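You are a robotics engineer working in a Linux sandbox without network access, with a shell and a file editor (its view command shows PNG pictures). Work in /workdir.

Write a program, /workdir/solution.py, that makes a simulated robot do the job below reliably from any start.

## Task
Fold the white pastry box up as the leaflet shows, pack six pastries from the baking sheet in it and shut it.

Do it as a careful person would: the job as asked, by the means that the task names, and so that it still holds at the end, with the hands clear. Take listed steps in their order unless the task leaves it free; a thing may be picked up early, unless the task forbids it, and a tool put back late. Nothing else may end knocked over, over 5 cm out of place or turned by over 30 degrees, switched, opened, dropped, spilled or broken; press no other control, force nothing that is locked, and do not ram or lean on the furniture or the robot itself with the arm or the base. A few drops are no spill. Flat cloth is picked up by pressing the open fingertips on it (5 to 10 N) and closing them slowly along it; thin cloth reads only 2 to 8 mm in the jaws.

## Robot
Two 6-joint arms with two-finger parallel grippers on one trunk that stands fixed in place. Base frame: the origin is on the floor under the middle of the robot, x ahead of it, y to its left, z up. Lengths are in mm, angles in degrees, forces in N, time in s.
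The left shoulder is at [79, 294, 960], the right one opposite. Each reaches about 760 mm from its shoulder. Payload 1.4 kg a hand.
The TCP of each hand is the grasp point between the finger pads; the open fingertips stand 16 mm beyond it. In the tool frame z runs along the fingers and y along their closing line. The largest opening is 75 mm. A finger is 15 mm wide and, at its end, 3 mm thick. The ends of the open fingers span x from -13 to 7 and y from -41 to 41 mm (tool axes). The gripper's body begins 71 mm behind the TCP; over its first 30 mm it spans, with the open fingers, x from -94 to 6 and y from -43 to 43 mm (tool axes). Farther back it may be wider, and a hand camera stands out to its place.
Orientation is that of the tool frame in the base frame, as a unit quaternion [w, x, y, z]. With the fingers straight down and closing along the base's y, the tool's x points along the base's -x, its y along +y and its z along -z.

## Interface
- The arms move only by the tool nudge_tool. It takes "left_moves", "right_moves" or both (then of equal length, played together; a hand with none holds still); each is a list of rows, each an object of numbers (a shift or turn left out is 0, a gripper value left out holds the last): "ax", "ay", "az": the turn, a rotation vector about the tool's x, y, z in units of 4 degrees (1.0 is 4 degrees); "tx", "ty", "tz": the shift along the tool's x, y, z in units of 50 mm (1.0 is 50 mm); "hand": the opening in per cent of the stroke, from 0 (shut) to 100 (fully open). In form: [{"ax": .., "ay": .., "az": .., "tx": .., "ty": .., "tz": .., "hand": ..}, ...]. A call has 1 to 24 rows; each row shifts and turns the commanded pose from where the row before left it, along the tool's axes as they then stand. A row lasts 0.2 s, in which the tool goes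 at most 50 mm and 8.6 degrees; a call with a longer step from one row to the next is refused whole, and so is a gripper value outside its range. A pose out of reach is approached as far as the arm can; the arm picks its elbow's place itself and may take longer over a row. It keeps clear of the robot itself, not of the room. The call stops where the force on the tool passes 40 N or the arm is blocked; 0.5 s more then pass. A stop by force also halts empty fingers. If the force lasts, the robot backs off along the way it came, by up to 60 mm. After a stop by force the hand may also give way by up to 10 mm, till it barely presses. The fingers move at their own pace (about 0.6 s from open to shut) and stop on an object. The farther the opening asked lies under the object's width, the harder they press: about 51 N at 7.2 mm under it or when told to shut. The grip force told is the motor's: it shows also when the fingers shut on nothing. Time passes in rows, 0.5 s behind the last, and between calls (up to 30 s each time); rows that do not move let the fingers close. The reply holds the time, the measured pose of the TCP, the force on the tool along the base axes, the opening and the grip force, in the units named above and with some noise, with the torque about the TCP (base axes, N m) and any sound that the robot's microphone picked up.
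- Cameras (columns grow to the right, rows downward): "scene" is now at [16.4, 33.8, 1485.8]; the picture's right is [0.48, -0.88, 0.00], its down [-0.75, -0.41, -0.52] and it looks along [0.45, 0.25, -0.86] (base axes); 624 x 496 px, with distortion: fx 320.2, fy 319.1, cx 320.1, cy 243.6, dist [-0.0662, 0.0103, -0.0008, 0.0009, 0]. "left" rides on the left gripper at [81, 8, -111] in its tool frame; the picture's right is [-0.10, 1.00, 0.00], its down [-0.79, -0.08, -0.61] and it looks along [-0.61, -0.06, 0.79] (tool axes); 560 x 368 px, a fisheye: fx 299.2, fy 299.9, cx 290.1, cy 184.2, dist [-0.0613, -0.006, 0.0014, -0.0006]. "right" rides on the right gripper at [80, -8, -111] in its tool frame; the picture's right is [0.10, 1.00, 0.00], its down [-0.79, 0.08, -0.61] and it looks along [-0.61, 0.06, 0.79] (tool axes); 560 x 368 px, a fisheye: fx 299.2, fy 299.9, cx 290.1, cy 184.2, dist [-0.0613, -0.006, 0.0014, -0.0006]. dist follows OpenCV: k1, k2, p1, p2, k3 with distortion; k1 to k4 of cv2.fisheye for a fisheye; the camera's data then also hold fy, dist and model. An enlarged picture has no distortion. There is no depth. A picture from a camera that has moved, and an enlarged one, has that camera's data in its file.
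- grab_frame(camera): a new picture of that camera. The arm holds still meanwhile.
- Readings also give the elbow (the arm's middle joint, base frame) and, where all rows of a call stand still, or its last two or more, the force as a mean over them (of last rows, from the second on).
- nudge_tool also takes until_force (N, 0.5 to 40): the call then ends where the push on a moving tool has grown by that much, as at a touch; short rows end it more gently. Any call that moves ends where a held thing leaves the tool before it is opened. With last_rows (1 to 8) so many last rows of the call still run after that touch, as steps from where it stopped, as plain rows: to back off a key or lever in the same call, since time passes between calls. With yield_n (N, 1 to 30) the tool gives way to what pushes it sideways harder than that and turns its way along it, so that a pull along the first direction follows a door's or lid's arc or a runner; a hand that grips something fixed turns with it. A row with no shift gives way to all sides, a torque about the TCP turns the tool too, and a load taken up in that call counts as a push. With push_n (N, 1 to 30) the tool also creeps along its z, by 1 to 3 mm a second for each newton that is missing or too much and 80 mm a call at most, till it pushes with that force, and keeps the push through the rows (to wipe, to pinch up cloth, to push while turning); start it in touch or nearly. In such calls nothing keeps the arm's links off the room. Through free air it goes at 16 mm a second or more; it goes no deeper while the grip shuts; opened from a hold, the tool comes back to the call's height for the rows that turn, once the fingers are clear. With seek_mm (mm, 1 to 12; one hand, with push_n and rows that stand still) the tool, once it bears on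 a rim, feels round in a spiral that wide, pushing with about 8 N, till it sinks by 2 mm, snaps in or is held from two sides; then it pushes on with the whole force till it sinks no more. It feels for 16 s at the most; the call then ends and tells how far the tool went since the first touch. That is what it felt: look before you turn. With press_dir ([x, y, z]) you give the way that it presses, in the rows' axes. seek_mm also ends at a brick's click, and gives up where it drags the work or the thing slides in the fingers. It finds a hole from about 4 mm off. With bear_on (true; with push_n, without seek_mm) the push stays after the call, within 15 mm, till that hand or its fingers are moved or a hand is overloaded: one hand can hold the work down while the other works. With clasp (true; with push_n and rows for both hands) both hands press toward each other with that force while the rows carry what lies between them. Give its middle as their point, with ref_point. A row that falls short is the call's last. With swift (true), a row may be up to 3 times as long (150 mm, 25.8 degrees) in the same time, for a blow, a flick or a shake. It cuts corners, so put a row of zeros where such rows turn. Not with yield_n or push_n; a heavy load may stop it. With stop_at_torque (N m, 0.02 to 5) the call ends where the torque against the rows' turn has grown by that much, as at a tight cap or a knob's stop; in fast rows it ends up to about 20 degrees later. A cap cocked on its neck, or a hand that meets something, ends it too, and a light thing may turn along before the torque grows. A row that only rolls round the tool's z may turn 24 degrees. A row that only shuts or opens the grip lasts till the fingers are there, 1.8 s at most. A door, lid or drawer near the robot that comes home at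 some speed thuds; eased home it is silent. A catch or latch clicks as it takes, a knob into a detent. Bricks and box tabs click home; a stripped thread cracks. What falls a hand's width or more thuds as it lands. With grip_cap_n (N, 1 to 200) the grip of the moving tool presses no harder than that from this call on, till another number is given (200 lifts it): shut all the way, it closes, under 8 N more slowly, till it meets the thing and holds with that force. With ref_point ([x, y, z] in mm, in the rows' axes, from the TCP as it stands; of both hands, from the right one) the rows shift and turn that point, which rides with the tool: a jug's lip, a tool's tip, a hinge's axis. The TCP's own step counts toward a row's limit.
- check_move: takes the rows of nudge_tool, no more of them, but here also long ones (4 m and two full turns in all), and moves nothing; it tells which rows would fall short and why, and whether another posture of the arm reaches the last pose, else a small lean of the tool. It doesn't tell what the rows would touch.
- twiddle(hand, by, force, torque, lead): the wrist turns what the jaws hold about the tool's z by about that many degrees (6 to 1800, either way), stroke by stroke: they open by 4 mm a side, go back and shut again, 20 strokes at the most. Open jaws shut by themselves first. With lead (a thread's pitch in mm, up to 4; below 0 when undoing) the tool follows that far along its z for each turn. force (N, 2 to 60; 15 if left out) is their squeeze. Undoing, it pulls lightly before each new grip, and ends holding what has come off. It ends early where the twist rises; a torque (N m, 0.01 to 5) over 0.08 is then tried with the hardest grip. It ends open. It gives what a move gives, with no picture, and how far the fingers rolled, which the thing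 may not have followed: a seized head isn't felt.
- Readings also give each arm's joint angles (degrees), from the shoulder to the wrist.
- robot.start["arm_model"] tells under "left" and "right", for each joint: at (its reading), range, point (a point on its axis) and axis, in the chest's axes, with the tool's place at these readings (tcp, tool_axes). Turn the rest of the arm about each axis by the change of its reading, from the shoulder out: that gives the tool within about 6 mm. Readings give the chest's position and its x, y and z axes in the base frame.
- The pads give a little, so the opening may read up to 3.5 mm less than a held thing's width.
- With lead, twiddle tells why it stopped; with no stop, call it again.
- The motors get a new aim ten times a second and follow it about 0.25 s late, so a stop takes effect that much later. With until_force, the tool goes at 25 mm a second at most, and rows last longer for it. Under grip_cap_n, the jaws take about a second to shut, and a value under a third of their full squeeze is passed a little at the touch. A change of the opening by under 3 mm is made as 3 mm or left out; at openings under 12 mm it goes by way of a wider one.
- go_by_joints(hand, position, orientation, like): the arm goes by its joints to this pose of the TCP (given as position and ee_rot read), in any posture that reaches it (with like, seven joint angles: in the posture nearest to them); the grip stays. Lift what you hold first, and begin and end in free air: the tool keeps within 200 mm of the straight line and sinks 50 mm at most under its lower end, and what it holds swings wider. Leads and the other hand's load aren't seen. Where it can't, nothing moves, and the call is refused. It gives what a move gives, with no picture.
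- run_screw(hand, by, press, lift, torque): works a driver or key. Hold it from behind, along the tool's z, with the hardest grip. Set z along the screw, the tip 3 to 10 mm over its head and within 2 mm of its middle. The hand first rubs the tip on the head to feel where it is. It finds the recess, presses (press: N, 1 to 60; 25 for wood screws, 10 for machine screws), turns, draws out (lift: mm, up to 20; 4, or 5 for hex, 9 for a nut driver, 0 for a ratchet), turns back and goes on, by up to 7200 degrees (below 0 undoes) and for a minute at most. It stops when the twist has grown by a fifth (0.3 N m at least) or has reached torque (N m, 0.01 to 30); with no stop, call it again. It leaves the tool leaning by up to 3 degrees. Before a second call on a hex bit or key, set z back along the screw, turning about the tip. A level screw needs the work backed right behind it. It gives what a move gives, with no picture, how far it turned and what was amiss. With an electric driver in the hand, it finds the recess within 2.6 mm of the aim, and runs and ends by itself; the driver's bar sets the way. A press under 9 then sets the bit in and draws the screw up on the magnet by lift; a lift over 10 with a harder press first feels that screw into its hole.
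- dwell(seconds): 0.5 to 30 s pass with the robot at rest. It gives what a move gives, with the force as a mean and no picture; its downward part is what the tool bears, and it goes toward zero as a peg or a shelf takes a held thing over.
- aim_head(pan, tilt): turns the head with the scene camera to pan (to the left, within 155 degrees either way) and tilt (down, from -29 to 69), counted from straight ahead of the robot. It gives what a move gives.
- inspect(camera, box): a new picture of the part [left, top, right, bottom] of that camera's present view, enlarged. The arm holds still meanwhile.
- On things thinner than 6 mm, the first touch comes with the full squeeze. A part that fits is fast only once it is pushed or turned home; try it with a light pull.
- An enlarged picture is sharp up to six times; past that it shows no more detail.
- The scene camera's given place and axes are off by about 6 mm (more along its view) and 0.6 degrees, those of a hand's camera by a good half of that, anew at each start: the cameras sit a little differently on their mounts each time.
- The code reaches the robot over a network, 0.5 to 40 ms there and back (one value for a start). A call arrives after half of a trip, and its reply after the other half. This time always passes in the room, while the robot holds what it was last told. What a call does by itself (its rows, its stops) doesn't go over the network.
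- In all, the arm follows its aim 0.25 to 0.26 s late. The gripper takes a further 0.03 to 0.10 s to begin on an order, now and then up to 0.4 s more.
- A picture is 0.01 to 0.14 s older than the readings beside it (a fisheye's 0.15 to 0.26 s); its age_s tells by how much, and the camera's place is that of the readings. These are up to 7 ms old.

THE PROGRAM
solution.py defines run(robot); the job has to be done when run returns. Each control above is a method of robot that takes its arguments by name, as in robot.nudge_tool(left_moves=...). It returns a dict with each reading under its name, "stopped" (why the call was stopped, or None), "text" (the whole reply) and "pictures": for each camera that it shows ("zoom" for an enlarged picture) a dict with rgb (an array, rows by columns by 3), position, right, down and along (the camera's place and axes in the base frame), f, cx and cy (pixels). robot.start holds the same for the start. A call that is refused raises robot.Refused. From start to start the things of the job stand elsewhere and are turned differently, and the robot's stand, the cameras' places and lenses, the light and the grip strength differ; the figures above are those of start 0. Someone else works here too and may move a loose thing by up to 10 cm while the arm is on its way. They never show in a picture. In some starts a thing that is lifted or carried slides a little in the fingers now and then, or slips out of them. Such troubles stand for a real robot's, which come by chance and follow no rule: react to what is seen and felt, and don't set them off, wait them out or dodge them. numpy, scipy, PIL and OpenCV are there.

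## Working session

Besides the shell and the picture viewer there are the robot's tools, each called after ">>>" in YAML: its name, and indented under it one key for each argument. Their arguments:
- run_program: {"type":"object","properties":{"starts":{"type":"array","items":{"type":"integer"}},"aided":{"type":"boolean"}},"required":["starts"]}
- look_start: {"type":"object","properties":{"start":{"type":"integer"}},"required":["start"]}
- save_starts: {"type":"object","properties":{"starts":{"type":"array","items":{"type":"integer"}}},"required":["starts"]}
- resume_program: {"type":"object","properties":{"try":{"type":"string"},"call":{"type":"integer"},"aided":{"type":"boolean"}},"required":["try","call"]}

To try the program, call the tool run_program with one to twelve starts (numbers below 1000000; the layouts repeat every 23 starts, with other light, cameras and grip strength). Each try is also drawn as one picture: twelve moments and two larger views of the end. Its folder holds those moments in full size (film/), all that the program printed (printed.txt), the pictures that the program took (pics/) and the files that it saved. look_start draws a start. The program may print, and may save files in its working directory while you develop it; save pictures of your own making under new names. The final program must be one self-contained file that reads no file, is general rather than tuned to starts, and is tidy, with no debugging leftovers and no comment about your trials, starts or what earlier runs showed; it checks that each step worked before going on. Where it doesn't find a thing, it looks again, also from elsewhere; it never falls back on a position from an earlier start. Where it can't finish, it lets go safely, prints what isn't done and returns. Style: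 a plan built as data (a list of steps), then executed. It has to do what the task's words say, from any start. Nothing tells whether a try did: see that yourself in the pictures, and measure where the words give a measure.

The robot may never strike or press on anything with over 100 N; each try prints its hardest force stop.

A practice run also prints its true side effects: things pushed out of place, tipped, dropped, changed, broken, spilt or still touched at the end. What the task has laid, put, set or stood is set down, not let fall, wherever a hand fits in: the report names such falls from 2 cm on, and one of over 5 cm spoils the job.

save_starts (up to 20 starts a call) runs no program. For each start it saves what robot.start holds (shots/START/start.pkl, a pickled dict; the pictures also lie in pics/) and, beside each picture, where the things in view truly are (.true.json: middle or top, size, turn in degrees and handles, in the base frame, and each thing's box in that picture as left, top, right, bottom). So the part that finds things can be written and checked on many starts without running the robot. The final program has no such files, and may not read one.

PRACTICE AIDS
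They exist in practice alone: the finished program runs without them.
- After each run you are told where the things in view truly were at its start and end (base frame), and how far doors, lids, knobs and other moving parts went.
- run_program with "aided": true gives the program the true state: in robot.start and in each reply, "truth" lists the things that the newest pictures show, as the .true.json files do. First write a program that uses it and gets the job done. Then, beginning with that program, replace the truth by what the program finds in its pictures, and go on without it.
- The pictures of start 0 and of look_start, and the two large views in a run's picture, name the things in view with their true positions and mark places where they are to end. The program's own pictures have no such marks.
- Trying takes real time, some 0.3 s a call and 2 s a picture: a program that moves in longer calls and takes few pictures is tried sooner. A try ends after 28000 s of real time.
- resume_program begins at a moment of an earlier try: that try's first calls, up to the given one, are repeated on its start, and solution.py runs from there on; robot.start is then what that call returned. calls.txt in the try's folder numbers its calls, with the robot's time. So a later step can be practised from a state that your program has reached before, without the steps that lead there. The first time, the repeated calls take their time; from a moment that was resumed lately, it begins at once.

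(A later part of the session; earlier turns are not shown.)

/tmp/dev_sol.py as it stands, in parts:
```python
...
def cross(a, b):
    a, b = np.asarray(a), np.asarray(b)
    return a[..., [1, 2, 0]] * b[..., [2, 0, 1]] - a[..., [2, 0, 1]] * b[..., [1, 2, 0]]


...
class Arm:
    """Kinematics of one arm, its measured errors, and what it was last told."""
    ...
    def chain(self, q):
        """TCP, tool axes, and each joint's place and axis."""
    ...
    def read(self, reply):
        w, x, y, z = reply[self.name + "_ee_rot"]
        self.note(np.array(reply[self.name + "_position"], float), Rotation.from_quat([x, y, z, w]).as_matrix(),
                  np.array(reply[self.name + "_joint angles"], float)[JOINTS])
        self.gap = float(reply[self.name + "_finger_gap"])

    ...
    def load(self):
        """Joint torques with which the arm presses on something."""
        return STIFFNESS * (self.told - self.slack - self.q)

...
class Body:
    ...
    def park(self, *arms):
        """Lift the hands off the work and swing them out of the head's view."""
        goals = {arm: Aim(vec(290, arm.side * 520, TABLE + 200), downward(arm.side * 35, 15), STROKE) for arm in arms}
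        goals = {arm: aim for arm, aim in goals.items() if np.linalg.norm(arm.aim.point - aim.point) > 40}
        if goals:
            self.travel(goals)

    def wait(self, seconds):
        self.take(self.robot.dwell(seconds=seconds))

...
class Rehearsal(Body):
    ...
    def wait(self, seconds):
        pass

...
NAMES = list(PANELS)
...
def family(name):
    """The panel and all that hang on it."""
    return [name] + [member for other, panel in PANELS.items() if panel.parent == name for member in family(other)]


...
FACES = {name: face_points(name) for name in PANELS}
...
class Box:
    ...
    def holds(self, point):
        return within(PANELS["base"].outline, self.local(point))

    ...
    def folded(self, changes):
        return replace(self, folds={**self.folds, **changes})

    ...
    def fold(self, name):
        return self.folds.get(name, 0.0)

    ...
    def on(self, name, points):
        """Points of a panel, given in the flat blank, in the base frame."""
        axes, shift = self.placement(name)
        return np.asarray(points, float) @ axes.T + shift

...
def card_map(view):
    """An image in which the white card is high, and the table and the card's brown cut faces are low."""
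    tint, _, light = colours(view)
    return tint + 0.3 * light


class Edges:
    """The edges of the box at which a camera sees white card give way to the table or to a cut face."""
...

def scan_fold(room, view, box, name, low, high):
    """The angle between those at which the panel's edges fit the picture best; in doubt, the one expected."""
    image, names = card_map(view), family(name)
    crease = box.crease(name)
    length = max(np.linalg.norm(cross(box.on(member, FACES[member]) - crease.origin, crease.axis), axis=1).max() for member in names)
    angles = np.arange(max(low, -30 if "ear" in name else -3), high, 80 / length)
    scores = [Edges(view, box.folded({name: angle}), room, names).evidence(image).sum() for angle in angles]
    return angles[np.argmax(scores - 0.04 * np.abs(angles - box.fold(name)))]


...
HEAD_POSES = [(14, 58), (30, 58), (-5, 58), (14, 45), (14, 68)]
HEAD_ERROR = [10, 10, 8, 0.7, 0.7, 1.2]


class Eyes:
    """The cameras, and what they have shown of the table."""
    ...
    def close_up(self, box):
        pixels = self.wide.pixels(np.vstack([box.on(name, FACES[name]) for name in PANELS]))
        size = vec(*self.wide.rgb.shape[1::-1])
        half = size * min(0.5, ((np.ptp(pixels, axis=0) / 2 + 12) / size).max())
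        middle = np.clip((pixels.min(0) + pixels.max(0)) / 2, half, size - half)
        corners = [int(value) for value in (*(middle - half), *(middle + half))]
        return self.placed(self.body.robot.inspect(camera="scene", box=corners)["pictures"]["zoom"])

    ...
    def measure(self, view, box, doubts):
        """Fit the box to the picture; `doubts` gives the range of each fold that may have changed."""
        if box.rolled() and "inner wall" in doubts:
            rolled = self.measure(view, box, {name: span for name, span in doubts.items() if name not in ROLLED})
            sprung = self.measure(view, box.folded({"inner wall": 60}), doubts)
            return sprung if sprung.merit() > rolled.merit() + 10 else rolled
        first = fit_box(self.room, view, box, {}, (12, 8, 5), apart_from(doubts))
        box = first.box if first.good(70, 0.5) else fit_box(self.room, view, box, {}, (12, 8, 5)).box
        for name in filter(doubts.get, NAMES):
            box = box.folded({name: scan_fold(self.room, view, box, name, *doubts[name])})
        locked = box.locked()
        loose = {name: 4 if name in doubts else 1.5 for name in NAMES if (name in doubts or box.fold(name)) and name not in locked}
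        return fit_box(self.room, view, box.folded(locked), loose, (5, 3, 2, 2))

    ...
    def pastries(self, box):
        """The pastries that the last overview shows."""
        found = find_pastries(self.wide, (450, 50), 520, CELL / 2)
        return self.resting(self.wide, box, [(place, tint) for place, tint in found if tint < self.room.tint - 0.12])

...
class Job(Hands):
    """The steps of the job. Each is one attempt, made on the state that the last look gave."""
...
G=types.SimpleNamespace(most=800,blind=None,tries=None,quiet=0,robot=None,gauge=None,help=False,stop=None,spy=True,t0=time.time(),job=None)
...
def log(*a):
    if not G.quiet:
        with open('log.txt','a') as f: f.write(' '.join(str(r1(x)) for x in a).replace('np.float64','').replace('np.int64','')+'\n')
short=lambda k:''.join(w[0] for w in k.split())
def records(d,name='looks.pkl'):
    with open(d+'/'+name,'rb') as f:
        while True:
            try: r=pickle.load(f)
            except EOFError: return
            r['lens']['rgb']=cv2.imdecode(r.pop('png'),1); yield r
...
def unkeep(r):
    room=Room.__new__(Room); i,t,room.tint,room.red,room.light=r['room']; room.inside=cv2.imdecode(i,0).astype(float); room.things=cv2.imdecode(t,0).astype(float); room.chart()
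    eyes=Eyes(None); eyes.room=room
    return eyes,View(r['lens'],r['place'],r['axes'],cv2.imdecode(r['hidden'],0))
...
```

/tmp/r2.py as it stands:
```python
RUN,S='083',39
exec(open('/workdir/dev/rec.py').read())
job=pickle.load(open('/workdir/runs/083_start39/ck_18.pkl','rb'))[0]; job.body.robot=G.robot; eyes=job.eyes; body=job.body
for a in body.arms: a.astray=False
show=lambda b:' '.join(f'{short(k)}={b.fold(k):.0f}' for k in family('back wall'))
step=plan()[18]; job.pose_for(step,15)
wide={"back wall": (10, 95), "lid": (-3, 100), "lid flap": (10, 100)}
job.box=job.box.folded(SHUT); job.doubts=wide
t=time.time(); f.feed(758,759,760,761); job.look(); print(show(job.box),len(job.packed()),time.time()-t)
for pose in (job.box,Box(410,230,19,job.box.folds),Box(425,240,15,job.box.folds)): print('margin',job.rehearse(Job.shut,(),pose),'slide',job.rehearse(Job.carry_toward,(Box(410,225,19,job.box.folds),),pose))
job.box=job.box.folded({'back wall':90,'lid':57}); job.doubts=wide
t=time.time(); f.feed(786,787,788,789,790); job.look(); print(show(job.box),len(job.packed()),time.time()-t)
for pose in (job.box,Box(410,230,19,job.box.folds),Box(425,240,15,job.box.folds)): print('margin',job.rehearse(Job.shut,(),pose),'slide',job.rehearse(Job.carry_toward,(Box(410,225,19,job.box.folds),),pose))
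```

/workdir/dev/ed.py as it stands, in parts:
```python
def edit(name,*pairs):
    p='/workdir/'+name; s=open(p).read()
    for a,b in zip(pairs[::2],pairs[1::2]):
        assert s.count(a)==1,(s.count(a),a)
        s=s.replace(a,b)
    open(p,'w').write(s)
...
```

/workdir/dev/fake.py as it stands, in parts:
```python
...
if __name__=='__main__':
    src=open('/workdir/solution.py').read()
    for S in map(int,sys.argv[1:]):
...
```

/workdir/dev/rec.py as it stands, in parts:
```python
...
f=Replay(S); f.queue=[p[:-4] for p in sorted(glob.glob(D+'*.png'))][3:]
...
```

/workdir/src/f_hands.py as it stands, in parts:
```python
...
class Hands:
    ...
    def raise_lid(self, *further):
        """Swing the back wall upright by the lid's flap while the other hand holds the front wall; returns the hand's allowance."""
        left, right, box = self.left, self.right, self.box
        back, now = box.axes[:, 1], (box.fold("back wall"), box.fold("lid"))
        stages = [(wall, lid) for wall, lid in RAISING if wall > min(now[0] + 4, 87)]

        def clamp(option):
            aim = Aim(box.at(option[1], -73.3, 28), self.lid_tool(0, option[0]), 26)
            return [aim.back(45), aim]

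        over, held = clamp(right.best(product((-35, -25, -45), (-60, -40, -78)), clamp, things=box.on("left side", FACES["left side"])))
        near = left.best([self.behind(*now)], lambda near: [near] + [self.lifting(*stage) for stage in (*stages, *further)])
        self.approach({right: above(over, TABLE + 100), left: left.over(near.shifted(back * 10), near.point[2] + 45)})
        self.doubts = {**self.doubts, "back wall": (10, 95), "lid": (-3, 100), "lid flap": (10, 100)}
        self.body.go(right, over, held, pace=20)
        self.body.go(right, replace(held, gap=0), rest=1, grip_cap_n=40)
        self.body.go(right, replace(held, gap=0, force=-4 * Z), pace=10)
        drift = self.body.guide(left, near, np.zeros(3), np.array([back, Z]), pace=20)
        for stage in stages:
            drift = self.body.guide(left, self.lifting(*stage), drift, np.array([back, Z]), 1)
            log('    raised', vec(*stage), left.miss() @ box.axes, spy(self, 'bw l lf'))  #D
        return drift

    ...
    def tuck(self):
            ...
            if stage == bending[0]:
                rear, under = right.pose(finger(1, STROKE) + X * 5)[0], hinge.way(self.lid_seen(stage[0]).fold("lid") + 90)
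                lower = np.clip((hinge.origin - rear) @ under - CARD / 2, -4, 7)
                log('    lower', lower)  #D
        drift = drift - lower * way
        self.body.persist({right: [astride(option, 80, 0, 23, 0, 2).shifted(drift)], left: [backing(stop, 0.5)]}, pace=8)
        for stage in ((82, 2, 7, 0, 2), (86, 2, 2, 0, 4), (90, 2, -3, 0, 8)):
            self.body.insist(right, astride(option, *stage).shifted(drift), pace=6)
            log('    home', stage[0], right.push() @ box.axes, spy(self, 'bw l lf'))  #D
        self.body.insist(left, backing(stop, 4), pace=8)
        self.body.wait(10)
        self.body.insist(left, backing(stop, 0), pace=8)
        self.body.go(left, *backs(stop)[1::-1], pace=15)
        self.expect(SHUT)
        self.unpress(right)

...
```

View /tmp/a.png

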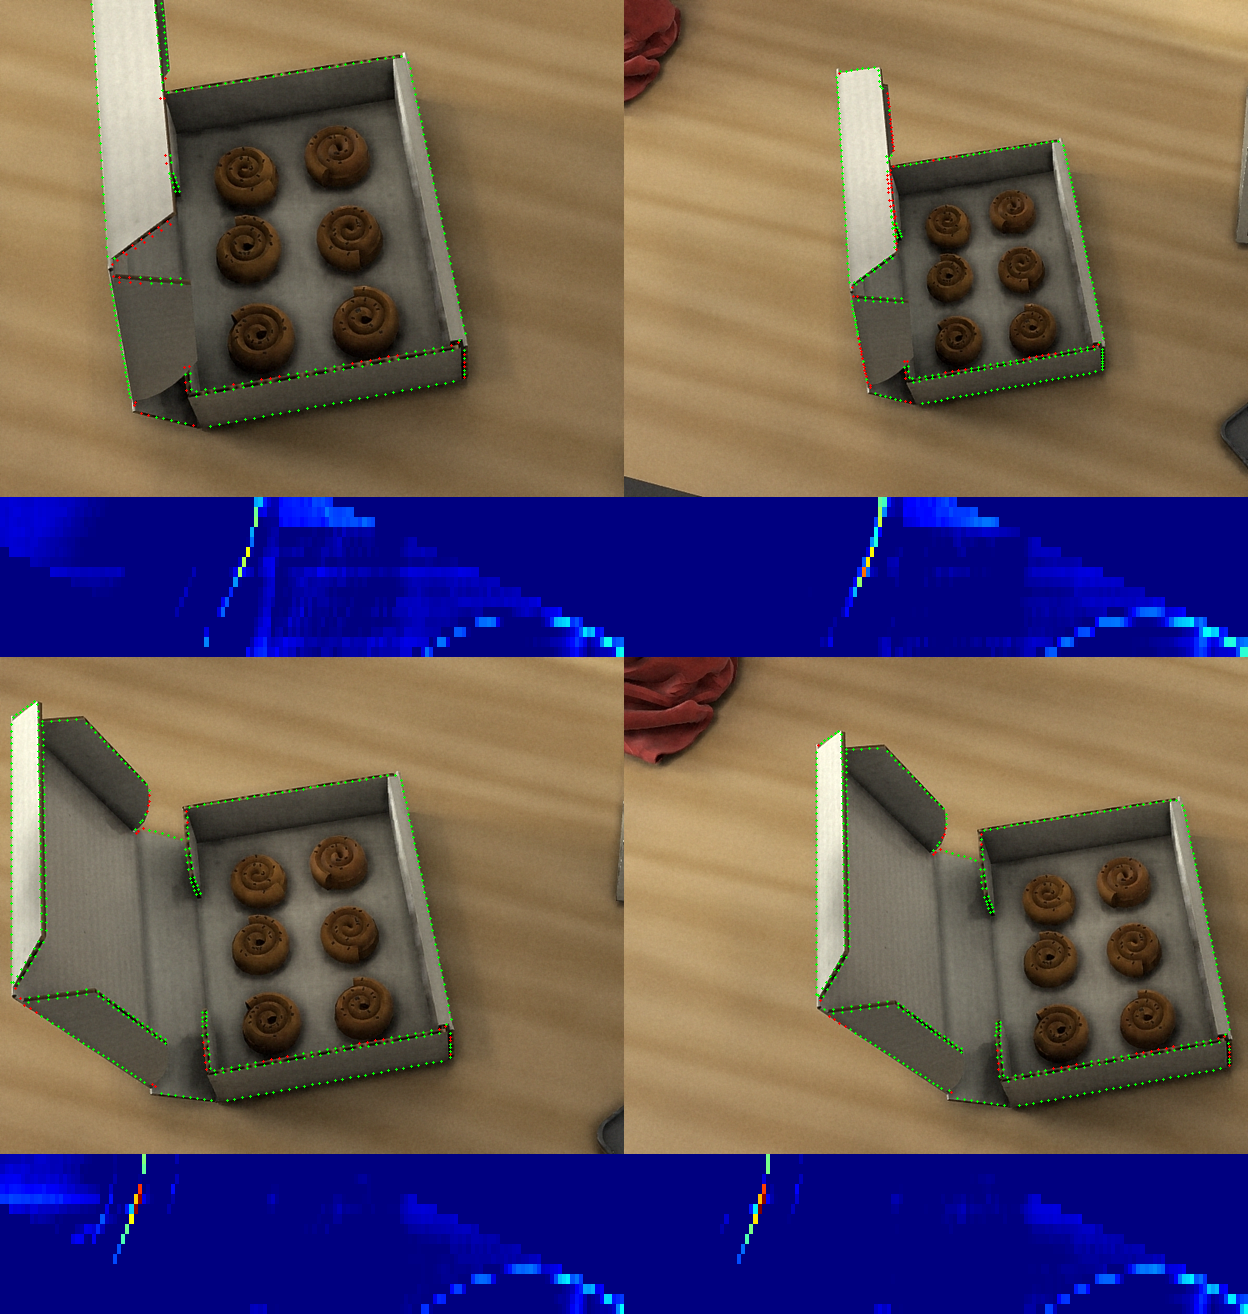

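```bash
cd /workdir; cat > /tmp/e2.py <<'E'
exec(open('/workdir/dev/ed.py').read())
edit('src/d_see.py',
'''def scan_fold(room, view, box, name, low, high):
    """The angle between those at which the panel's edges fit the picture best; in doubt, the one expected."""
    image, names = card_map(view), family(name)
    crease = box.crease(name)
    length = max(np.linalg.norm(cross(box.on(member, FACES[member]) - crease.origin, crease.axis), axis=1).max() for member in names)
    angles = np.arange(max(low, -30 if "ear" in name else -3), high, 80 / length)
    scores = [Edges(view, box.folded({name: angle}), room, names).evidence(image).sum() for angle in angles]
    return angles[np.argmax(scores - 0.04 * np.abs(angles - box.fold(name)))]
''','''def best_shape(room, view, box, name, choices):
    """The box with that choice of folds at which the panel's edges fit the picture best; in doubt, the one expected."""
    image, names = card_map(view), family(name)

    def score(folds):
        evidence = Edges(view, box.folded(folds), room, names).evidence(image).sum()
        return evidence - 0.04 * sum(abs(angle - box.fold(crease)) for crease, angle in folds.items())

    return box.folded(max(choices, key=score))


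def scan_fold(room, view, box, name, low, high):
    crease = box.crease(name)
    length = np.linalg.norm(cross(np.vstack([box.on(part, FACES[part]) for part in family(name)]) - crease.origin, crease.axis), axis=1)
    angles = np.arange(max(low, -30 if "ear" in name else -3), high, 80 / length.max())
    return best_shape(room, view, box, name, [{name: angle} for angle in angles])


def scan_lid(room, view, box, doubts):
    """The back wall and the lid are scanned together, as each of them moves the lid's edges."""
    walls, lids = np.arange(*doubts["back wall"], 7.0), np.arange(*doubts["lid"], 1.0)
    return best_shape(room, view, box, "back wall", [{}] + [{"back wall": wall, "lid": lid} for wall, lid in product(walls, lids)])
''')
edit('src/e_eyes.py',
'''        for name in filter(doubts.get, NAMES):
            box = box.folded({name: scan_fold(self.room, view, box, name, *doubts[name])})
''','''        if doubts.get("back wall") == ANY_WALL:
            box = scan_lid(self.room, view, box, doubts)
        for name in filter(doubts.get, NAMES):
            box = scan_fold(self.room, view, box, name, *doubts[name])
''',
'''HEAD_ERROR = [10, 10, 8, 0.7, 0.7, 1.2]
''','''HEAD_ERROR = [10, 10, 8, 0.7, 0.7, 1.2]
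ANY_WALL = (17, 93)                 # where the back wall may be once the lid has been swung
''')
edit('src/f_hands.py','''"back wall": (10, 95), "lid": (-3, 100)''','''"back wall": ANY_WALL, "lid": (-3, 100)''')
E
python3 /tmp/e2.py; grep -n "scan_fold" src/*.py dev/devlib.py; dev/mk 'G.help=False; G.most=1500; G.spy=False'; cp solution.py /tmp/dev_sol.py; dev/mk final
sed -i 's/(10, 95)/ANY_WALL/' /tmp/r2.py
cat > /tmp/r5.py <<'E'
import sys,pickle,time,os
os.makedirs('/tmp/dry_m',exist_ok=True); os.chdir('/tmp/dry_m')
exec(open('/tmp/dev_sol.py').read()); keep=lambda *a,**k:None
show=lambda b:' '.join(f'{short(k)}={b.fold(k):.0f}' for k in family('back wall'))
for d in sys.argv[1:]:
    for r in records('/workdir/runs/'+d):
        if r['kind']=='wide': w=r
        if r['kind']=='find' and 'lid' in r['doubts'] and 'back wall' in r['doubts']:
            eyes,view=unkeep(r); wide=unkeep(w)[1]; eyes.wide=wide; eyes.overview=lambda:wide; eyes.close_up=lambda b:view
            t=time.time(); b=eyes.raw_find(r['last'],r['prior'],{**r['doubts'],'back wall':ANY_WALL,'lid':(-3,100)})
            print(d,r['n'],eyes.quality,'new',show(b),'| old',show(r['got']),'| true',show(r['truth']),'inbox',sum(b.holds(p) for p in eyes.pastries(b)),f'{time.time()-t:.0f}s',flush=True)
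E
(OMP_NUM_THREADS=1 python3 /tmp/r2.py; OMP_NUM_THREADS=1 python3 /tmp/r5.py 081_start28 081_start33) > /tmp/o1 2>&1 & OMP_NUM_THREADS=1 python3 /tmp/r5.py 081_start31 081_start35 080_start23 > /tmp/o2 2>&1; wait; cat /tmp/o1 /tmp/o2
```

```text
src/d_see.py:374:def scan_fold(room, view, box, name, low, high):
src/e_eyes.py:216:            box = scan_fold(self.room, view, box, name, *doubts[name])
built
built
  pose [410. 240.  19.]  margin 8.5 of 7
[4 0s] q254/340 [403.6 243.2  26.5] bw=50 l=47 lf=62
bw=50 l=47 rlw=96 llw=91 lf=62 6 61.77010107040405
margin -1.0 slide -1.0
margin 8.469937233620488 slide -1.0
margin 7.017615359823636 slide -1.0
[9 0s] q371/448 [403.2 243.4  26.7] bw=41 l=32 lf=60
bw=41 l=32 rlw=95 llw=90 lf=60 6 58.38275480270386
margin -1.0 slide 12.0
margin 8.469937233620488 slide 12.0
margin 7.017615359823636 slide 12.0
081_start28 583 (339, 374) new bw=46 l=0 rlw=93 llw=92 lf=59 | old bw=45 l=1 rlw=93 llw=92 lf=58 | true bw=45 l=0 rlw=92 llw=92 lf=60 inbox 0 8s
081_start28 738 (407, 451) new bw=39 l=18 rlw=93 llw=91 lf=60 | old bw=39 l=17 rlw=94 llw=91 lf=60 | true bw=36 l=22 rlw=92 llw=92 lf=58 inbox 6 8s
081_start28 785 (237, 275) new bw=86 l=95 rlw=94 llw=91 lf=62 | old bw=86 l=95 rlw=93 llw=78 lf=61 | true bw=87 l=95 rlw=91 llw=92 lf=84 inbox 0 58s
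081_start33 495 (356, 385) new bw=44 l=-1 rlw=94 llw=91 lf=58 | old bw=45 l=-1 rlw=94 llw=90 lf=58 | true bw=43 l=0 rlw=92 llw=91 lf=59 inbox 0 7s
081_start33 681 (256, 297) new bw=87 l=94 rlw=94 llw=78 lf=63 | old bw=87 l=95 rlw=96 llw=78 lf=63 | true bw=87 l=95 rlw=92 llw=91 lf=59 inbox 0 56s
081_start31 496 (347, 378) new bw=45 l=-0 rlw=93 llw=91 lf=59 | old bw=44 l=1 rlw=93 llw=91 lf=59 | true bw=44 l=0 rlw=92 llw=92 lf=59 inbox 0 8s
081_start31 666 (410, 450) new bw=38 l=21 rlw=93 llw=91 lf=59 | old bw=54 l=1 rlw=105 llw=83 lf=62 | true bw=36 l=23 rlw=92 llw=92 lf=57 inbox 6 8s
081_start31 713 (255, 303) new bw=87 l=96 rlw=104 llw=79 lf=60 | old bw=87 l=97 rlw=79 llw=82 lf=58 | true bw=87 l=95 rlw=92 llw=92 lf=59 inbox 0 59s
081_start35 514 (321, 376) new bw=44 l=-0 rlw=93 llw=91 lf=58 | old bw=44 l=0 rlw=93 llw=91 lf=58 | true bw=43 l=0 rlw=92 llw=92 lf=59 inbox 0 59s
081_start35 704 (255, 298) new bw=86 l=95 rlw=86 llw=79 lf=60 | old bw=86 l=95 rlw=100 llw=78 lf=61 | true bw=87 l=95 rlw=92 llw=92 lf=59 inbox 0 58s
080_start23 523 (349, 385) new bw=45 l=-0 rlw=93 llw=92 lf=59 | old bw=44 l=0 rlw=93 llw=92 lf=59 | true bw=44 l=0 rlw=92 llw=93 lf=59 inbox 0 7s
080_start23 734 (239, 278) new bw=87 l=95 rlw=94 llw=92 lf=60 | old bw=87 l=95 rlw=70 llw=80 lf=60 | true bw=87 l=95 rlw=92 llw=93 lf=84 inbox 0 54s
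```

```bash
cd /workdir; sed -i "s/log('    home', stage\[0\], right.push() @ box.axes, spy(self, 'bw l lf'))/log('    home', stage[0], right.push() @ box.axes, 'tips', box.local(right.pose(finger(-1, STROKE) + X * 5)[0]), box.local(right.pose(finger(1, STROKE) + X * 5)[0]), spy(self, 'bw l lf llw rlw'))/" src/f_hands.py; grep -c "'tips'" src/f_hands.py
cat > dev/mk39 <<'E'
#!/bin/bash
cd /workdir
dev/mk "G.help=False; G.most=1500; G.spy=True
_run=run; _co=carry_out
def carry_out(job,step):
    if G.gauge is None:
        job.body.wait(0.5); job.eyes.close_up(job.box); G.gauge=(job.box,exact_box(G.robot.truth)); log('gauge',G.gauge)
    $1
    return _co(job,step)
def run(robot): _run(robot,'/workdir/runs/083_start39/ck_18.pkl')"
E
chmod +x dev/mk39; dev/mk39 "step.shifts=((0,0,0),); step.tries=3"
# offline smoke test of the resumed path
cat > /tmp/r6.py <<'E'
RUN,S='083',39
import shutil; shutil.copy('/workdir/solution.py','/tmp/dev_sol2.py')
exec(open('/workdir/dev/rec.py').read().replace('dev_sol.py','dev_sol2.py'))
job=pickle.load(open('/workdir/runs/083_start39/ck_18.pkl','rb'))[0]
for a in job.body.arms:
    tcp,axes=a.chain(a.told)[:2]; f.P[a.name]=[tcp,axes]; x,y,z,w=Rotation.from_matrix(axes).as_quat(); f.r[a.name+'_position']=tcp; f.r[a.name+'_ee_rot']=[w,x,y,z]
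f.go_by_joints=lambda **k:dict(f.r,pictures={})
_rf=Arm.row_for; Arm.row_for=lambda self,q,torque,gap,_rf=_rf:_rf(self,q,torque*0,gap)
exact_box=lambda t:job.box
Eyes.glance=lambda s,box,*a:box
Eyes.close_up=lambda s,box:None
Job.look=lambda s:(s.body.park(*s.body.arms),setattr(s,'pastries',[]))
run(f)
E
OMP_NUM_THREADS=1 python3 /tmp/r6.py 2>&1 | cut -c1-170 | tail -42
```

```text
1
built
== 18 shut the lid and tuck its flap in (call 674)
gauge (Box(x=np.float64(398.0979267476792), y=np.float64(234.89022939772406), yaw=np.float64(25.913391989707122), folds={'front wall': 89, 'wall top': 80, 'inner wall': 1
  pose [398.1 234.9  25.9] here margin 11.5 of 2
  reset right False [0. 0. 0. 0. 0. 0.]
  reset left False [0. 0. 0. 0. 0. 0.]
    raised [60. 10.] [-0.6 -0.9  0.3] 
    raised [76. 11.] [ 3.6 -1.1  4.5] 
    raised [88. 14.] [ 2.5 -2.8 -0.2] 
    raised [90. 28.] [-0.8 -1.9 -0.7] 
    raised [90. 43.] [-3.1 -1.  -4.9] 
    raised [90. 57.] [-3.6 -0.7 -5. ] 
  tuck (-40, -50) 50 18.9
    over [-0.5  1.2 -2. ] 
    first [ 0.  -1.7 -3.9] [1.1 2.1 6.2] 
    touch [-2.3 -1.8 -6.3] 
    handed 
    bend [63. 44. 38.  0.] miss [-1.2  6.2] F [0. 0. 0.] 
    lower -4.0
    bend [66. 42. 27.  0.] miss [-0.2  1.7] F [0. 0. 0.] 
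    bend [66.  29.  27.   0.4] miss [-0.9  0.6] F [0. 0. 0.] 
    bend [66. 19. 27.  1.] miss [-0.6  0.1] F [0. 0. 0.] 
    bend [66.   9.  27.   2.6] miss [-1.4 -0.1] F [0. 0. 0.] 
    bend [67.  -7.  27.   7.5] miss [-6.9 -1.8] F [0. 0. 0.] 
    bend [73. -6. 25.  8.] miss [-2.  -2.3] F [0. 0. 0.] 
    bend [79. -5. 24.  8.] miss [-2.1 -1.3] F [0. 0. 0.] 
    home 82 [0. 0. 0.] tips [-51.5 -70.5  51.3] [-51.9   4.4  46.7] 
    home 86 [0. 0. 0.] tips [-53.3 -73.5  40.1] [-53.8   1.3  36.1] 
    home 90 [0. 0. 0.] tips [-54.3 -75.6  33.1] [-54.8  -0.7  29. ] 
== 19 press the lid home (call 719)
ALL DONE
all done
== 99 end (call 719)
end 73s real 1s
```

>>> resume_program:
  try: "083_start39"
  call: 674
  aided: true

```text
start 39: the program ran to its end; ended at 1701 s after 163 calls; force stops 0; side effects: none; picture: runs/085_start39/film.png
truly, at the start (base frame, mm): white pastry box middle [399.0, 241.0, 741.0], turned -72.0 degrees; pastry middle [248.0, -170.0, 753.0], turned 80.0 degrees; white pastry box inside top [401.0, 241.0, 743.0], turned -72.0 degrees; pastry middle [357.0, -154.0, 753.0], turned 29.0 degrees; pastry middle [295.0, -107.0, 753.0], turned -93.0 degrees; pastry middle [311.0, -216.0, 753.0], turned -62.0 degrees; pastry middle [404.0, -92.0, 753.0], turned -86.0 degrees; pastry middle [342.0, -45.0, 753.0], turned 7.0 degrees; white pastry box right front ear middle [340.0, 93.0, 741.0], turned to -0.0 degrees (shut 90.0, open 0.0); baking sheet middle [326.0, -131.0, 744.0], turned 53.0 degrees; white pastry box wall top middle [281.0, 204.0, 741.0], turned to -0.0 degrees (shut 90.0, open 0.0); white pastry box front wall middle [305.0, 211.0, 741.0], turned to -0.0 degrees (shut 90.0, open 0.0); white pastry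 box inner wall middle [258.0, 196.0, 741.0], turned to 0.0 degrees (shut 90.0, open 0.0); white pastry box right side middle [436.0, 123.0, 741.0], turned to 0.0 degrees (shut 90.0, open 0.0); leaflet middle [628.0, -152.0, 873.0], turned -83.0 degrees; white pastry box right back ear middle [529.0, 153.0, 741.0], turned to 0.0 degrees (shut 90.0, open 0.0)
truly, at the end (base frame, mm): white pastry box middle [427.0, 222.0, 741.0], turned 30.0 degrees; pastry middle [459.0, 276.0, 752.0], turned 150.0 degrees; white pastry box inside top [426.0, 224.0, 743.0], turned 30.0 degrees; pastry middle [410.0, 254.0, 752.0], turned -65.0 degrees; pastry middle [359.0, 222.0, 752.0], turned -35.0 degrees; pastry middle [491.0, 227.0, 752.0], turned 68.0 degrees; pastry middle [439.0, 199.0, 752.0], turned 112.0 degrees; pastry middle [388.0, 170.0, 752.0], turned -69.0 degrees; white pastry box lid flap middle [316.0, 412.0, 866.0], turned to 54.0 degrees (shut 90.0, open 0.0); white pastry box right lid wing middle [429.0, 410.0, 813.0], turned to 90.9 degrees (shut 90.0, open 0.0); white pastry box lid middle [341.0, 370.0, 800.0], turned to 31.6 degrees (shut 90.0, open 0.0); white pastry box left lid wing middle [261.0, 312.0, 813.0], turned to 83.8 degrees (shut 90.0, open 0.0); white pastry box back wall middle [378.0, 307.0, 746.0], turned to 11.9 degrees (shut 90.0, open 0.0); white pastry box right back ear middle [457.0, 325.0, 763.0], turned to 89.3 degrees (shut 90.0, open 0.0); white pastry box left back ear middle [323.0, 246.0, 763.0], turned to 89.6 degrees (shut 90.0, open 0.0); white pastry box right side middle [515.0, 273.0, 763.0], turned to 89.5 degrees (shut 90.0, open 0.0)
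truly, parts that move: white pastry box right front ear turns from 90 (shut) to 0 (open) degrees: -0 at the start, -33.2 to 150.8 on the way, 89.5 at the end; white pastry box wall top turns from 90 (shut) to 0 (open) degrees: -0 at the start, -0.1 to 98.4 on the way, 82.7 at the end; white pastry box front wall turns from 90 (shut) to 0 (open) degrees: -0 at the start, -1.4 to 90.8 on the way, 89.4 at the end; white pastry box inner wall turns from 90 (shut) to 0 (open) degrees: 0 at the start, 0 to 109.5 on the way, 96.3 at the end; white pastry box right side turns from 90 (shut) to 0 (open) degrees: 0 at the start, 0 to 149.4 on the way, 89.5 at the end; white pastry box right back ear turns from 90 (shut) to 0 (open) degrees: 0 at the start, -33.8 to 150.1 on the way, 89.3 at the end; white pastry box left side turns from 90 (shut) to 0 (open) degrees: 0 at the start, 0 to 150 on the way, 88.8 at the end; white pastry box left front ear turns from 90 (shut) to 0 (open) degrees: -0 at the start, -35.5 to 150 on the way, 89.5 at the end
shut the lid and tuck its flap in: the right hand finds no way to the work
shut the lid and tuck its flap in: the box has slid away
Not done: shut the lid and tuck its flap in
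```

```bash
cd /workdir; ls runs | tail -4; cut -c1-220 runs/085_start39/log.txt
```

```text
083_start43
083_start44
083_start45
085_start39
== 18 shut the lid and tuck its flap in (call 674)
gauge (Box(x=(398.0979267476792), y=(234.89022939772406), yaw=(25.913391989707122), folds={'front wall': 89, 'wall top': 80, 'inner wall': 100, 'left side': (89.33859439214746), 'right side': (88.68309212654948), 'right 
  pose [398.1 234.9  25.9] here margin 11.5 of 2
  reset right False [ 0.2  0.1 -0.1  0.5 -0.  -0.2]
  reset left False [-0.2 -0.3 -0.   0.6 -0.3 -0.2]
ASTRAY right False [-0.4  1.1 -1.5  0.4 -0.  -0.3]
  reset right False [-0.2  0.5 -0.6  0.3 -0.1 -0.2]
    raised [60. 10.] [-1.6 -0.1  0.5] box [-0.2  1.9 -0.2] bw?=44 l=3 lf=65
    raised [76. 11.] [-1.5 -1.5  0.3] box [-0.2  1.9 -0.2] bw?=44 l=5 lf=66
    raised [88. 14.] [-1.8 -1.3 -0.7] box [-0.2  1.9 -0.2] bw?=44 l=12 lf=65
    raised [90. 28.] [-1.4  0.6 -0.5] box [ 0.3  1.4 -0.2] bw?=44 l=28 lf=65
    raised [90. 43.] [-1.8  1.  -1.8] box [ 0.3  1.4 -0.2] bw?=44 l=44 lf=65
    raised [90. 57.] [-1.5  1.9 -3.9] box [ 0.3  1.2 -0.1] bw?=44 l=59 lf=65
  glance (161, 207) [-0.6  1.4 -0.  89.8 59.6] true [-0.2  1.2 -0.1 44.1 59. ]
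  tuck (-40, -50) 50 19.0
    over [-0.8 -0.9 -0.2] box [ 0.3 -0.4 -0. ] bw?=44 l=59 lf=65
    first [-0.   1.4  0.5] [-1.2 -1.8 -0.7] box [ 0.3 -0.4 -0.1] bw?=44 l=59 lf=65
    touch [-1.2  0.3 -0.4] box [ 0.2 -0.1 -0.1] bw?=44 l=59 lf=64
    handed box [ 0.1 -0.2  0. ] bw?=44 l=62 lf=60
ASTRAY left False [-0.9 -0.4  0.1  0.5 -0.3 -1.3]
    bend [63. 44. 38.  0.] miss [-1.2  0.9] F [ 0.2 -0.7 -0.9] box [-0.5 -2.6 -0.1] bw=91 l=64 lf=60
  glance (113, 148) [ 0.4 -1.5  0.5 90.5 63.1] true [ 0.6 -2.5 -0.1 90.6 63.6]
    lower -0.2
    bend [66. 42. 27.  0.] miss [ 3.  -0.3] F [ 0.1 -0.5 -1.1] box [-0.5 -2.6 -0.1] bw=91 l=66 lf=60
    bend [66.  29.  27.   0.4] miss [2.7 1.6] F [-0.2  0.2 -1.1] box [-0.5 -2.6 -0.1] bw=90 l=68 lf=60
    bend [66. 19. 27.  1.] miss [-2. -0.] F [ 0.5  0.6 -1.3] box [-0.6 -2.5 -0.2] bw=90 l=67 lf=60
    bend [66.   9.  27.   2.6] miss [ 0.4 -0.2] F [ 0.8  2.3 -2.4] box [-0.6 -2.5 -0.2] bw=90 l=68 lf=72
    bend [67.  -7.  27.   7.5] miss [-0.3  0.9] F [ 0.6  6.6 -3.3] box [ 0.1 -2.9  0.3] bw=85 l=76 lf=106
    bend [73. -6. 25.  8.] miss [ 0.4 -0.7] F [ 0.5  7.4 -3.1] box [ 0.1 -2.9  0.3] bw=86 l=80 lf=106
    bend [79. -5. 24.  8.] miss [-0.2 -0.9] F [ 0.7  7.6 -2.4] box [ 0.1 -2.7  0.1] bw=86 l=85 lf=106
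    home 82 [ 1.2 -1.3 -3. ] tips [-49.1 -61.5  69.7] [-49.1  13.4  67.8] box [ 1.9 -2.2  0.7] bw=85 l=78 rlw?=93 llw=90 lf=102
    home 86 [ 1.1 -1.8 -4.9] tips [-47.7 -62.4  67.1] [-47.5  12.6  65.6] box [ 1.9 -2.2  0.7] bw=85 l=80 rlw?=93 llw=90 lf=102
    home 90 [ 2.  -2.7 -8.9] tips [-48.1 -60.3  65.5] [-48.1  14.7  64.9] box [ 1.9 -2.2  0.7] bw=86 l=81 rlw?=93 llw=90 lf=102
[747 1392s] q253/342 [402.4 242.   26.3] bw=50 l=48 lf=63 | err [-0.   0.1  0.2] rlw+4
  pose [395. 240.  27.]  margin 8.5 of 3
    raised [60. 10.] [-1.2 -0.1 -4.3] box [ 0.   0.7 -0.2] bw?=51 l=58 lf=67
    raised [76. 11.] [-1.9  2.  -8. ] box [ 0.   0.7 -0.2] bw?=51 l=64 lf=67
    raised [88. 14.] [-1.8  4.2 -9.7] box [ 0.   0.7 -0.2] bw?=51 l=65 lf=71
    raised [90. 28.] [ -2.8   4.3 -11.1] box [-0.1  0.9 -0.3] bw?=51 l=64 lf=69
    raised [90. 43.] [-1.5  4.7 -8.4] box [-0.1  0.9 -0.3] bw?=51 l=62 lf=67
    raised [90. 57.] [ 0.8  1.5 13.8] box [-0.1  1.3 -0.4] bw?=51 l=64 lf=76
  glance (141, 237) [-0.3  0.7  0.1 90.6 56.5] true [-0.6  1.1 -0.4 50.7 64.4]
FAILED shut the lid and tuck its flap in the right hand finds no way to the work
[782 1483s] q375/449 [402.1 242.8  26.4] bw=41 l=31 lf=64 | err [ 0.4 -0.1  0.3] l-4 rlw+3 bw+3
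  pose [402.1 242.8  26.4] here margin 11.5 of 2
ASTRAY left False [ 0.   0.4 -1.   0.9 -0.2 -0.3]
    raised [60. 10.] [-4.4 -1.5 -4.4] box [ 0.9  2.4 -0.3] bw?=38 l=52 lf=64
    raised [76. 11.] [-4.   1.5 -7.6] box [ 0.9  2.4 -0.3] bw?=38 l=54 lf=64
    raised [88. 14.] [ 0.2  4.9 -9.1] box [ 0.9  2.4 -0.3] bw?=38 l=57 lf=64
    raised [90. 28.] [ -2.2   4.9 -11.5] box [ 0.9  2.3 -0.4] bw?=38 l=47 lf=62
    raised [90. 43.] [-3.   5.7 -8.9] box [ 0.9  2.3 -0.4] bw?=38 l?=47 lf=66
    raised [90. 57.] [-2.6  2.5 -3.9] box [ 0.9  2.3 -0.4] bw?=38 l?=47 lf=96
  glance (160, 234) [-0.3  2.6 -0.2 92.  54.8] true [-0.2  2.4 -0.4 37.9 46.7]
  tuck (-40, -50) 50 18.9
    over [ 0.5  1.7 -0.3] box [ 0.  -0.1 -0.2] bw?=38 l?=47 lf=96
    first [0.  0.8 3.1] [-2.  -1.  -3.1] box [-0.1 -0.1 -0.2] bw?=38 l?=47 lf=96
    touch [-2.5 -2.1 -0.7] box [-0.1 -0.1 -0.2] bw?=38 l?=47 lf=96
    handed box [-0.1  0.  -0.1] bw?=38 l=47 lf=62
    bend [63. 44. 38.  0.] miss [3.  8.3] F [0.1 0.1 0. ] box [  9.2 -33.7   6. ] bw=5 l=35 lf?=62
  glance (61, 146) None true [ 23.1 -26.2   6.    4.8  34.6]
FAILED shut the lid and tuck its flap in the box has slid away
[837 1590s] q309/357 [409.4 228.5  31.3] bw=16 l=28 llw=83 lf=54 | err [0.1 0.4 0.3] rlw+3 l-4 bw+4
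NOT DONE shut the lid and tuck its flap in
end 1590s real 2622s
```

```bash
cd /workdir; dev/mk final; for d in runs/0[3-7]*; do l=$(head -1 $d/log.txt 2>/dev/null | cut -c1-44); echo "${d#runs/} $(stat -c %y $d/solution.py | cut -c9-16) $(( $(stat -c %Y $d) - $(stat -c %Y $d/solution.py) ))s n=$(wc -l < $d/calls.txt) $(head -1 $d/calls.txt | cut -c1-40) | $l"; done | tail -62; grep -h -A3 "bend \[79" runs/08[01]*/log.txt | grep home | cut -c1-60 | paste - - - ; python3 -c "
import cv2,numpy as np,glob
z=sorted(glob.glob('runs/085_start39/pics/*_zoom.png')); print([x[-12:-9] for x in z][:60])"
```

```text
built
040_start20 31 01:40 154s n=265 1 3.8 s nudge_tool |   roll (-25, 1, -30)
041_start20 31 01:44 105s n=244 1 3.8 s nudge_tool |   roll (-25, 1, -30)
042_start20 31 01:48 780s n=261 1 3.8 s nudge_tool |   take (Grasp(name='right side', length=43.1
043_start20 31 02:12 1218s n=423 1 3.8 s nudge_tool |   take (Grasp(name='left side', length=43.1,
044_start20 31 02:36 433s n=410 1 3.8 s nudge_tool |   take (Grasp(name='right side', length=43.1
045_start20 31 02:44 113s n=325 1 3.8 s nudge_tool |   take (Grasp(name='right side', length=43.1
046_start20 31 02:49 344s n=428 1 3.8 s nudge_tool |   take (Grasp(name='right side', length=43.1
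047_start20 31 02:59 481s n=426 1 3.8 s nudge_tool |   take (Grasp(name='right side', length=43.1
048_start20 31 03:53 324s n=381 1 3.8 s nudge_tool |   take (Grasp(name='right side', length=43.1
049_start20 31 03:59 548s n=436 1 3.8 s nudge_tool |   shut (-35, 50, -30, 1) (50, 1, -12) 25
050_start20 31 04:12 252s n=447 1 3.8 s nudge_tool |   shut (-35, 50, -30, 1) (50, 1, -12) 25
051_start20 31 04:22 264s n=445 1 3.8 s nudge_tool |   shut (-50, -25) 70 35
052_start20 31 04:28 248s n=434 1 3.8 s nudge_tool |   shut (-50, -25) 70 35
053_start20 31 06:16 176s n=420 1 3.8 s nudge_tool |   shut (-50, -25) 70 35
054_start20 31 06:28 158s n=430 1 3.8 s nudge_tool |   take (Grasp(name='left side', length=43.1,
055_start20 31 06:31 159s n=425 1 3.8 s nudge_tool | [409 728s]  lid: [397.  220.5  16.8] tilt 0 
056_start20 31 06:36 115s n=436 1 3.8 s nudge_tool | [409 728s]  lid: [397.  220.5  16.8] tilt 0 
057_start20 31 06:39 102s n=433 1 3.8 s nudge_tool | [409 728s]  lid: [397.  220.5  16.8] tilt 0 
058_start20 31 06:42 323s n=459 1 3.8 s nudge_tool |   take (Grasp(name='left side', length=43.1,
059_start10 31 06:52 31s n=6 1 3.4 s nudge_tool | begin 06:52:56
059_start11 31 06:52 31s n=6 1 3.8 s nudge_tool | begin 06:52:32
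059_start13 31 06:52 30s n=6 1 3.4 s nudge_tool | begin 06:52:55
059_start16 31 06:52 30s n=6 1 3.8 s nudge_tool | begin 06:52:32
059_start17 31 06:52 31s n=6 1 3.8 s nudge_tool | begin 06:52:58
059_start22 31 06:52 31s n=6 1 3.8 s nudge_tool | begin 06:52:32
059_start5 31 06:52 30s n=6 1 3.4 s nudge_tool | begin 06:52:32
059_start8 31 06:52 30s n=6 1 3.0 s nudge_tool | begin 06:52:56
060_start11 31 07:55 2430s n=901 1 5.0 s nudge_tool | == 0 find the flat blank (call 0)
060_start15 31 07:55 1596s n=591 1 4.6 s nudge_tool | == 0 find the flat blank (call 0)
060_start2 31 07:55 2572s n=901 1 5.0 s nudge_tool | == 0 find the flat blank (call 0)
060_start21 31 07:55 2162s n=618 1 4.7 s nudge_tool | == 0 find the flat blank (call 0)
061_start0 31 09:29 2179s n=800 1 3.4 s nudge_tool | == 0 find the flat blank (call 0)
061_start12 31 09:29 539s n=202 1 4.6 s nudge_tool | == 0 find the flat blank (call 0)
061_start20 31 09:29 1174s n=461 1 4.7 s nudge_tool | == 0 find the flat blank (call 0)
061_start9 31 09:29 1731s n=608 1 5.0 s nudge_tool | == 0 find the flat blank (call 0)
062_start20 31 10:13 65s n=21 1 4.6 s nudge_tool | park ('left', [0.07, 0.39, -0.83, 0.53, -0.0
063_start1 31 11:39 116s n=41 1 4.2 s nudge_tool | == 0 find the flat blank (call 0)
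063_start11 31 11:39 1715s n=592 1 5.1 s nudge_tool | == 0 find the flat blank (call 0)
063_start12 31 11:39 1613s n=575 1 4.8 s nudge_tool | == 0 find the flat blank (call 0)
063_start20 31 11:39 2259s n=819 1 4.7 s nudge_tool | == 0 find the flat blank (call 0)
064_start12 31 14:34 876s n=305 1 4.8 s nudge_tool | == 11 roll the inner wall in till its tabs c
065_start12 31 14:56 172s n=371 1 4.8 s nudge_tool | == 11 roll the inner wall in till its tabs c
066_start20 31 15:00 1937s n=858 1 4.7 s nudge_tool | == 17 pack six pastries (call 616)
067_start20 31 16:17 1568s n=1054 1 4.7 s nudge_tool | == 18 shut the lid (call 858)
068_start20 31 16:46 368s n=939 1 4.7 s nudge_tool | == 18 shut the lid (call 858)
069_start1 31 16:55 2685s n=688 1 4.2 s nudge_tool | == 0 find the flat blank (call 0)
069_start11 31 16:55 2929s n=759 1 5.0 s nudge_tool | == 0 find the flat blank (call 0)
069_start3 31 16:55 2633s n=749 1 4.8 s nudge_tool | == 0 find the flat blank (call 0)
069_start4 31 16:55 2588s n=728 1 3.4 s nudge_tool | == 0 find the flat blank (call 0)
070_start18 31 18:30 2551s n=721 1 4.6 s nudge_tool | == 0 find the flat blank (call 0)
070_start19 31 18:30 567s n=210 1 4.6 s nudge_tool | == 0 find the flat blank (call 0)
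070_start6 31 18:30 2524s n=723 1 4.6 s nudge_tool | == 0 find the flat blank (call 0)
070_start7 31 18:30 1986s n=579 1 4.6 s nudge_tool | == 0 find the flat blank (call 0)
071_start19 31 19:25 191s n=99 1 4.6 s nudge_tool | == 1 prise a side up (call 46)
072_start19 31 19:32 135s n=112 1 4.6 s nudge_tool | == 1 prise a side up (call 46)
073_start19 31 19:36 78s n=79 1 4.6 s nudge_tool | == 1 prise a side up (call 46)
074_start19 31 19:38 64s n=79 1 4.6 s nudge_tool | == 1 prise a side up (call 46)
075_start19 31 19:40 72s n=80 1 4.6 s nudge_tool | == 1 prise a side up (call 46)
076_start19 31 19:42 50s n=63 1 4.6 s nudge_tool | == 1 prise a side up (call 46)
077_start19 31 19:43 114s n=110 1 4.6 s nudge_tool | == 1 prise a side up (call 46)
078_start19 31 19:47 134s n=118 1 4.6 s nudge_tool | == 1 prise a side up (call 46)
079_start19 31 19:50 90s n=80 1 4.6 s nudge_tool | == 1 prise a side up (call 46)
    home 82 [ 0.5 -0.6 -2.2] box [-0.5 -0.6  0.3] bw=86 l=86	    home 86 [-1.8 -1.  -1.6] box [-0.5 -0.6  0.3] bw=88 l=95	    home 90 [-0.9 -1.8 -6.3] box [-0.5 -0.6  0.3] bw=87 l=95
    home 82 [ 0.3 -0.4 -2.3] box [-0.8 -4.3  1.3] bw=86 l=86	    home 86 [-1.  -0.9 -2.5] box [-0.6 -3.9  1.4] bw=87 l=95	    home 90 [-0.7 -1.7 -6.4] box [-0.6 -3.9  1.4] bw=87 l=95
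    home 82 [ 0.4 -0.5 -2.5] box [ 0.1 -2.   0.2] bw=86 l=86	    home 86 [-0.8 -1.1 -2.6] box [ 0.1 -2.   0.2] bw=87 l=95	    home 90 [-0.7 -2.1 -6.5] box [ 0.1 -2.   0.2] bw=87 l=95
    home 82 [ 1.1 -0.3 -2.5] box [ 1.3 -2.6  0.6] bw=86 l=86	    home 86 [-0.8 -0.9 -2.6] box [ 1.3 -2.6  0.6] bw=87 l=94	    home 90 [-0.4 -1.8 -6.8] box [ 1.3 -2.6  0.6] bw=87 l=95
    home 82 [ 1.3 -0.6 -3. ] 	    home 86 [-0.5 -1.1 -2.9] 	    home 90 [ 0.2 -2.1 -7.4] 
    home 82 [ 0.5 -0.2 -2.1] 	    home 86 [-1.2 -1.1 -2.5] 	    home 90 [-1.  -2.1 -6.4] 
    home 82 [ 1.9 -0.9 -3.6] 	    home 86 [-0.8 -1.5 -3.5] 	    home 90 [-0.3 -2.1 -7.3] 
    home 82 [ 1.5 -0.5 -3.1] 	    home 86 [-0.9 -1.  -2.4] 	    home 90 [-0.7 -1.7 -6.6] 
['733', '735', '740', '746', '748', '750', '753', '755', '757', '758', '761', '763', '765', '768', '772', '773', '775', '777', '779', '781', '783', '785', '787', '790', '792', '794', '805', '806', '807', '810', '816', '818', '820', '824', '826', '830', '831', '840', '841', '842', '843', '846', '852', '854', '856', '859', '861', '864', '865', '869', '872', '874', '877', '881', '882', '892', '893', '894', '895', '896']
```

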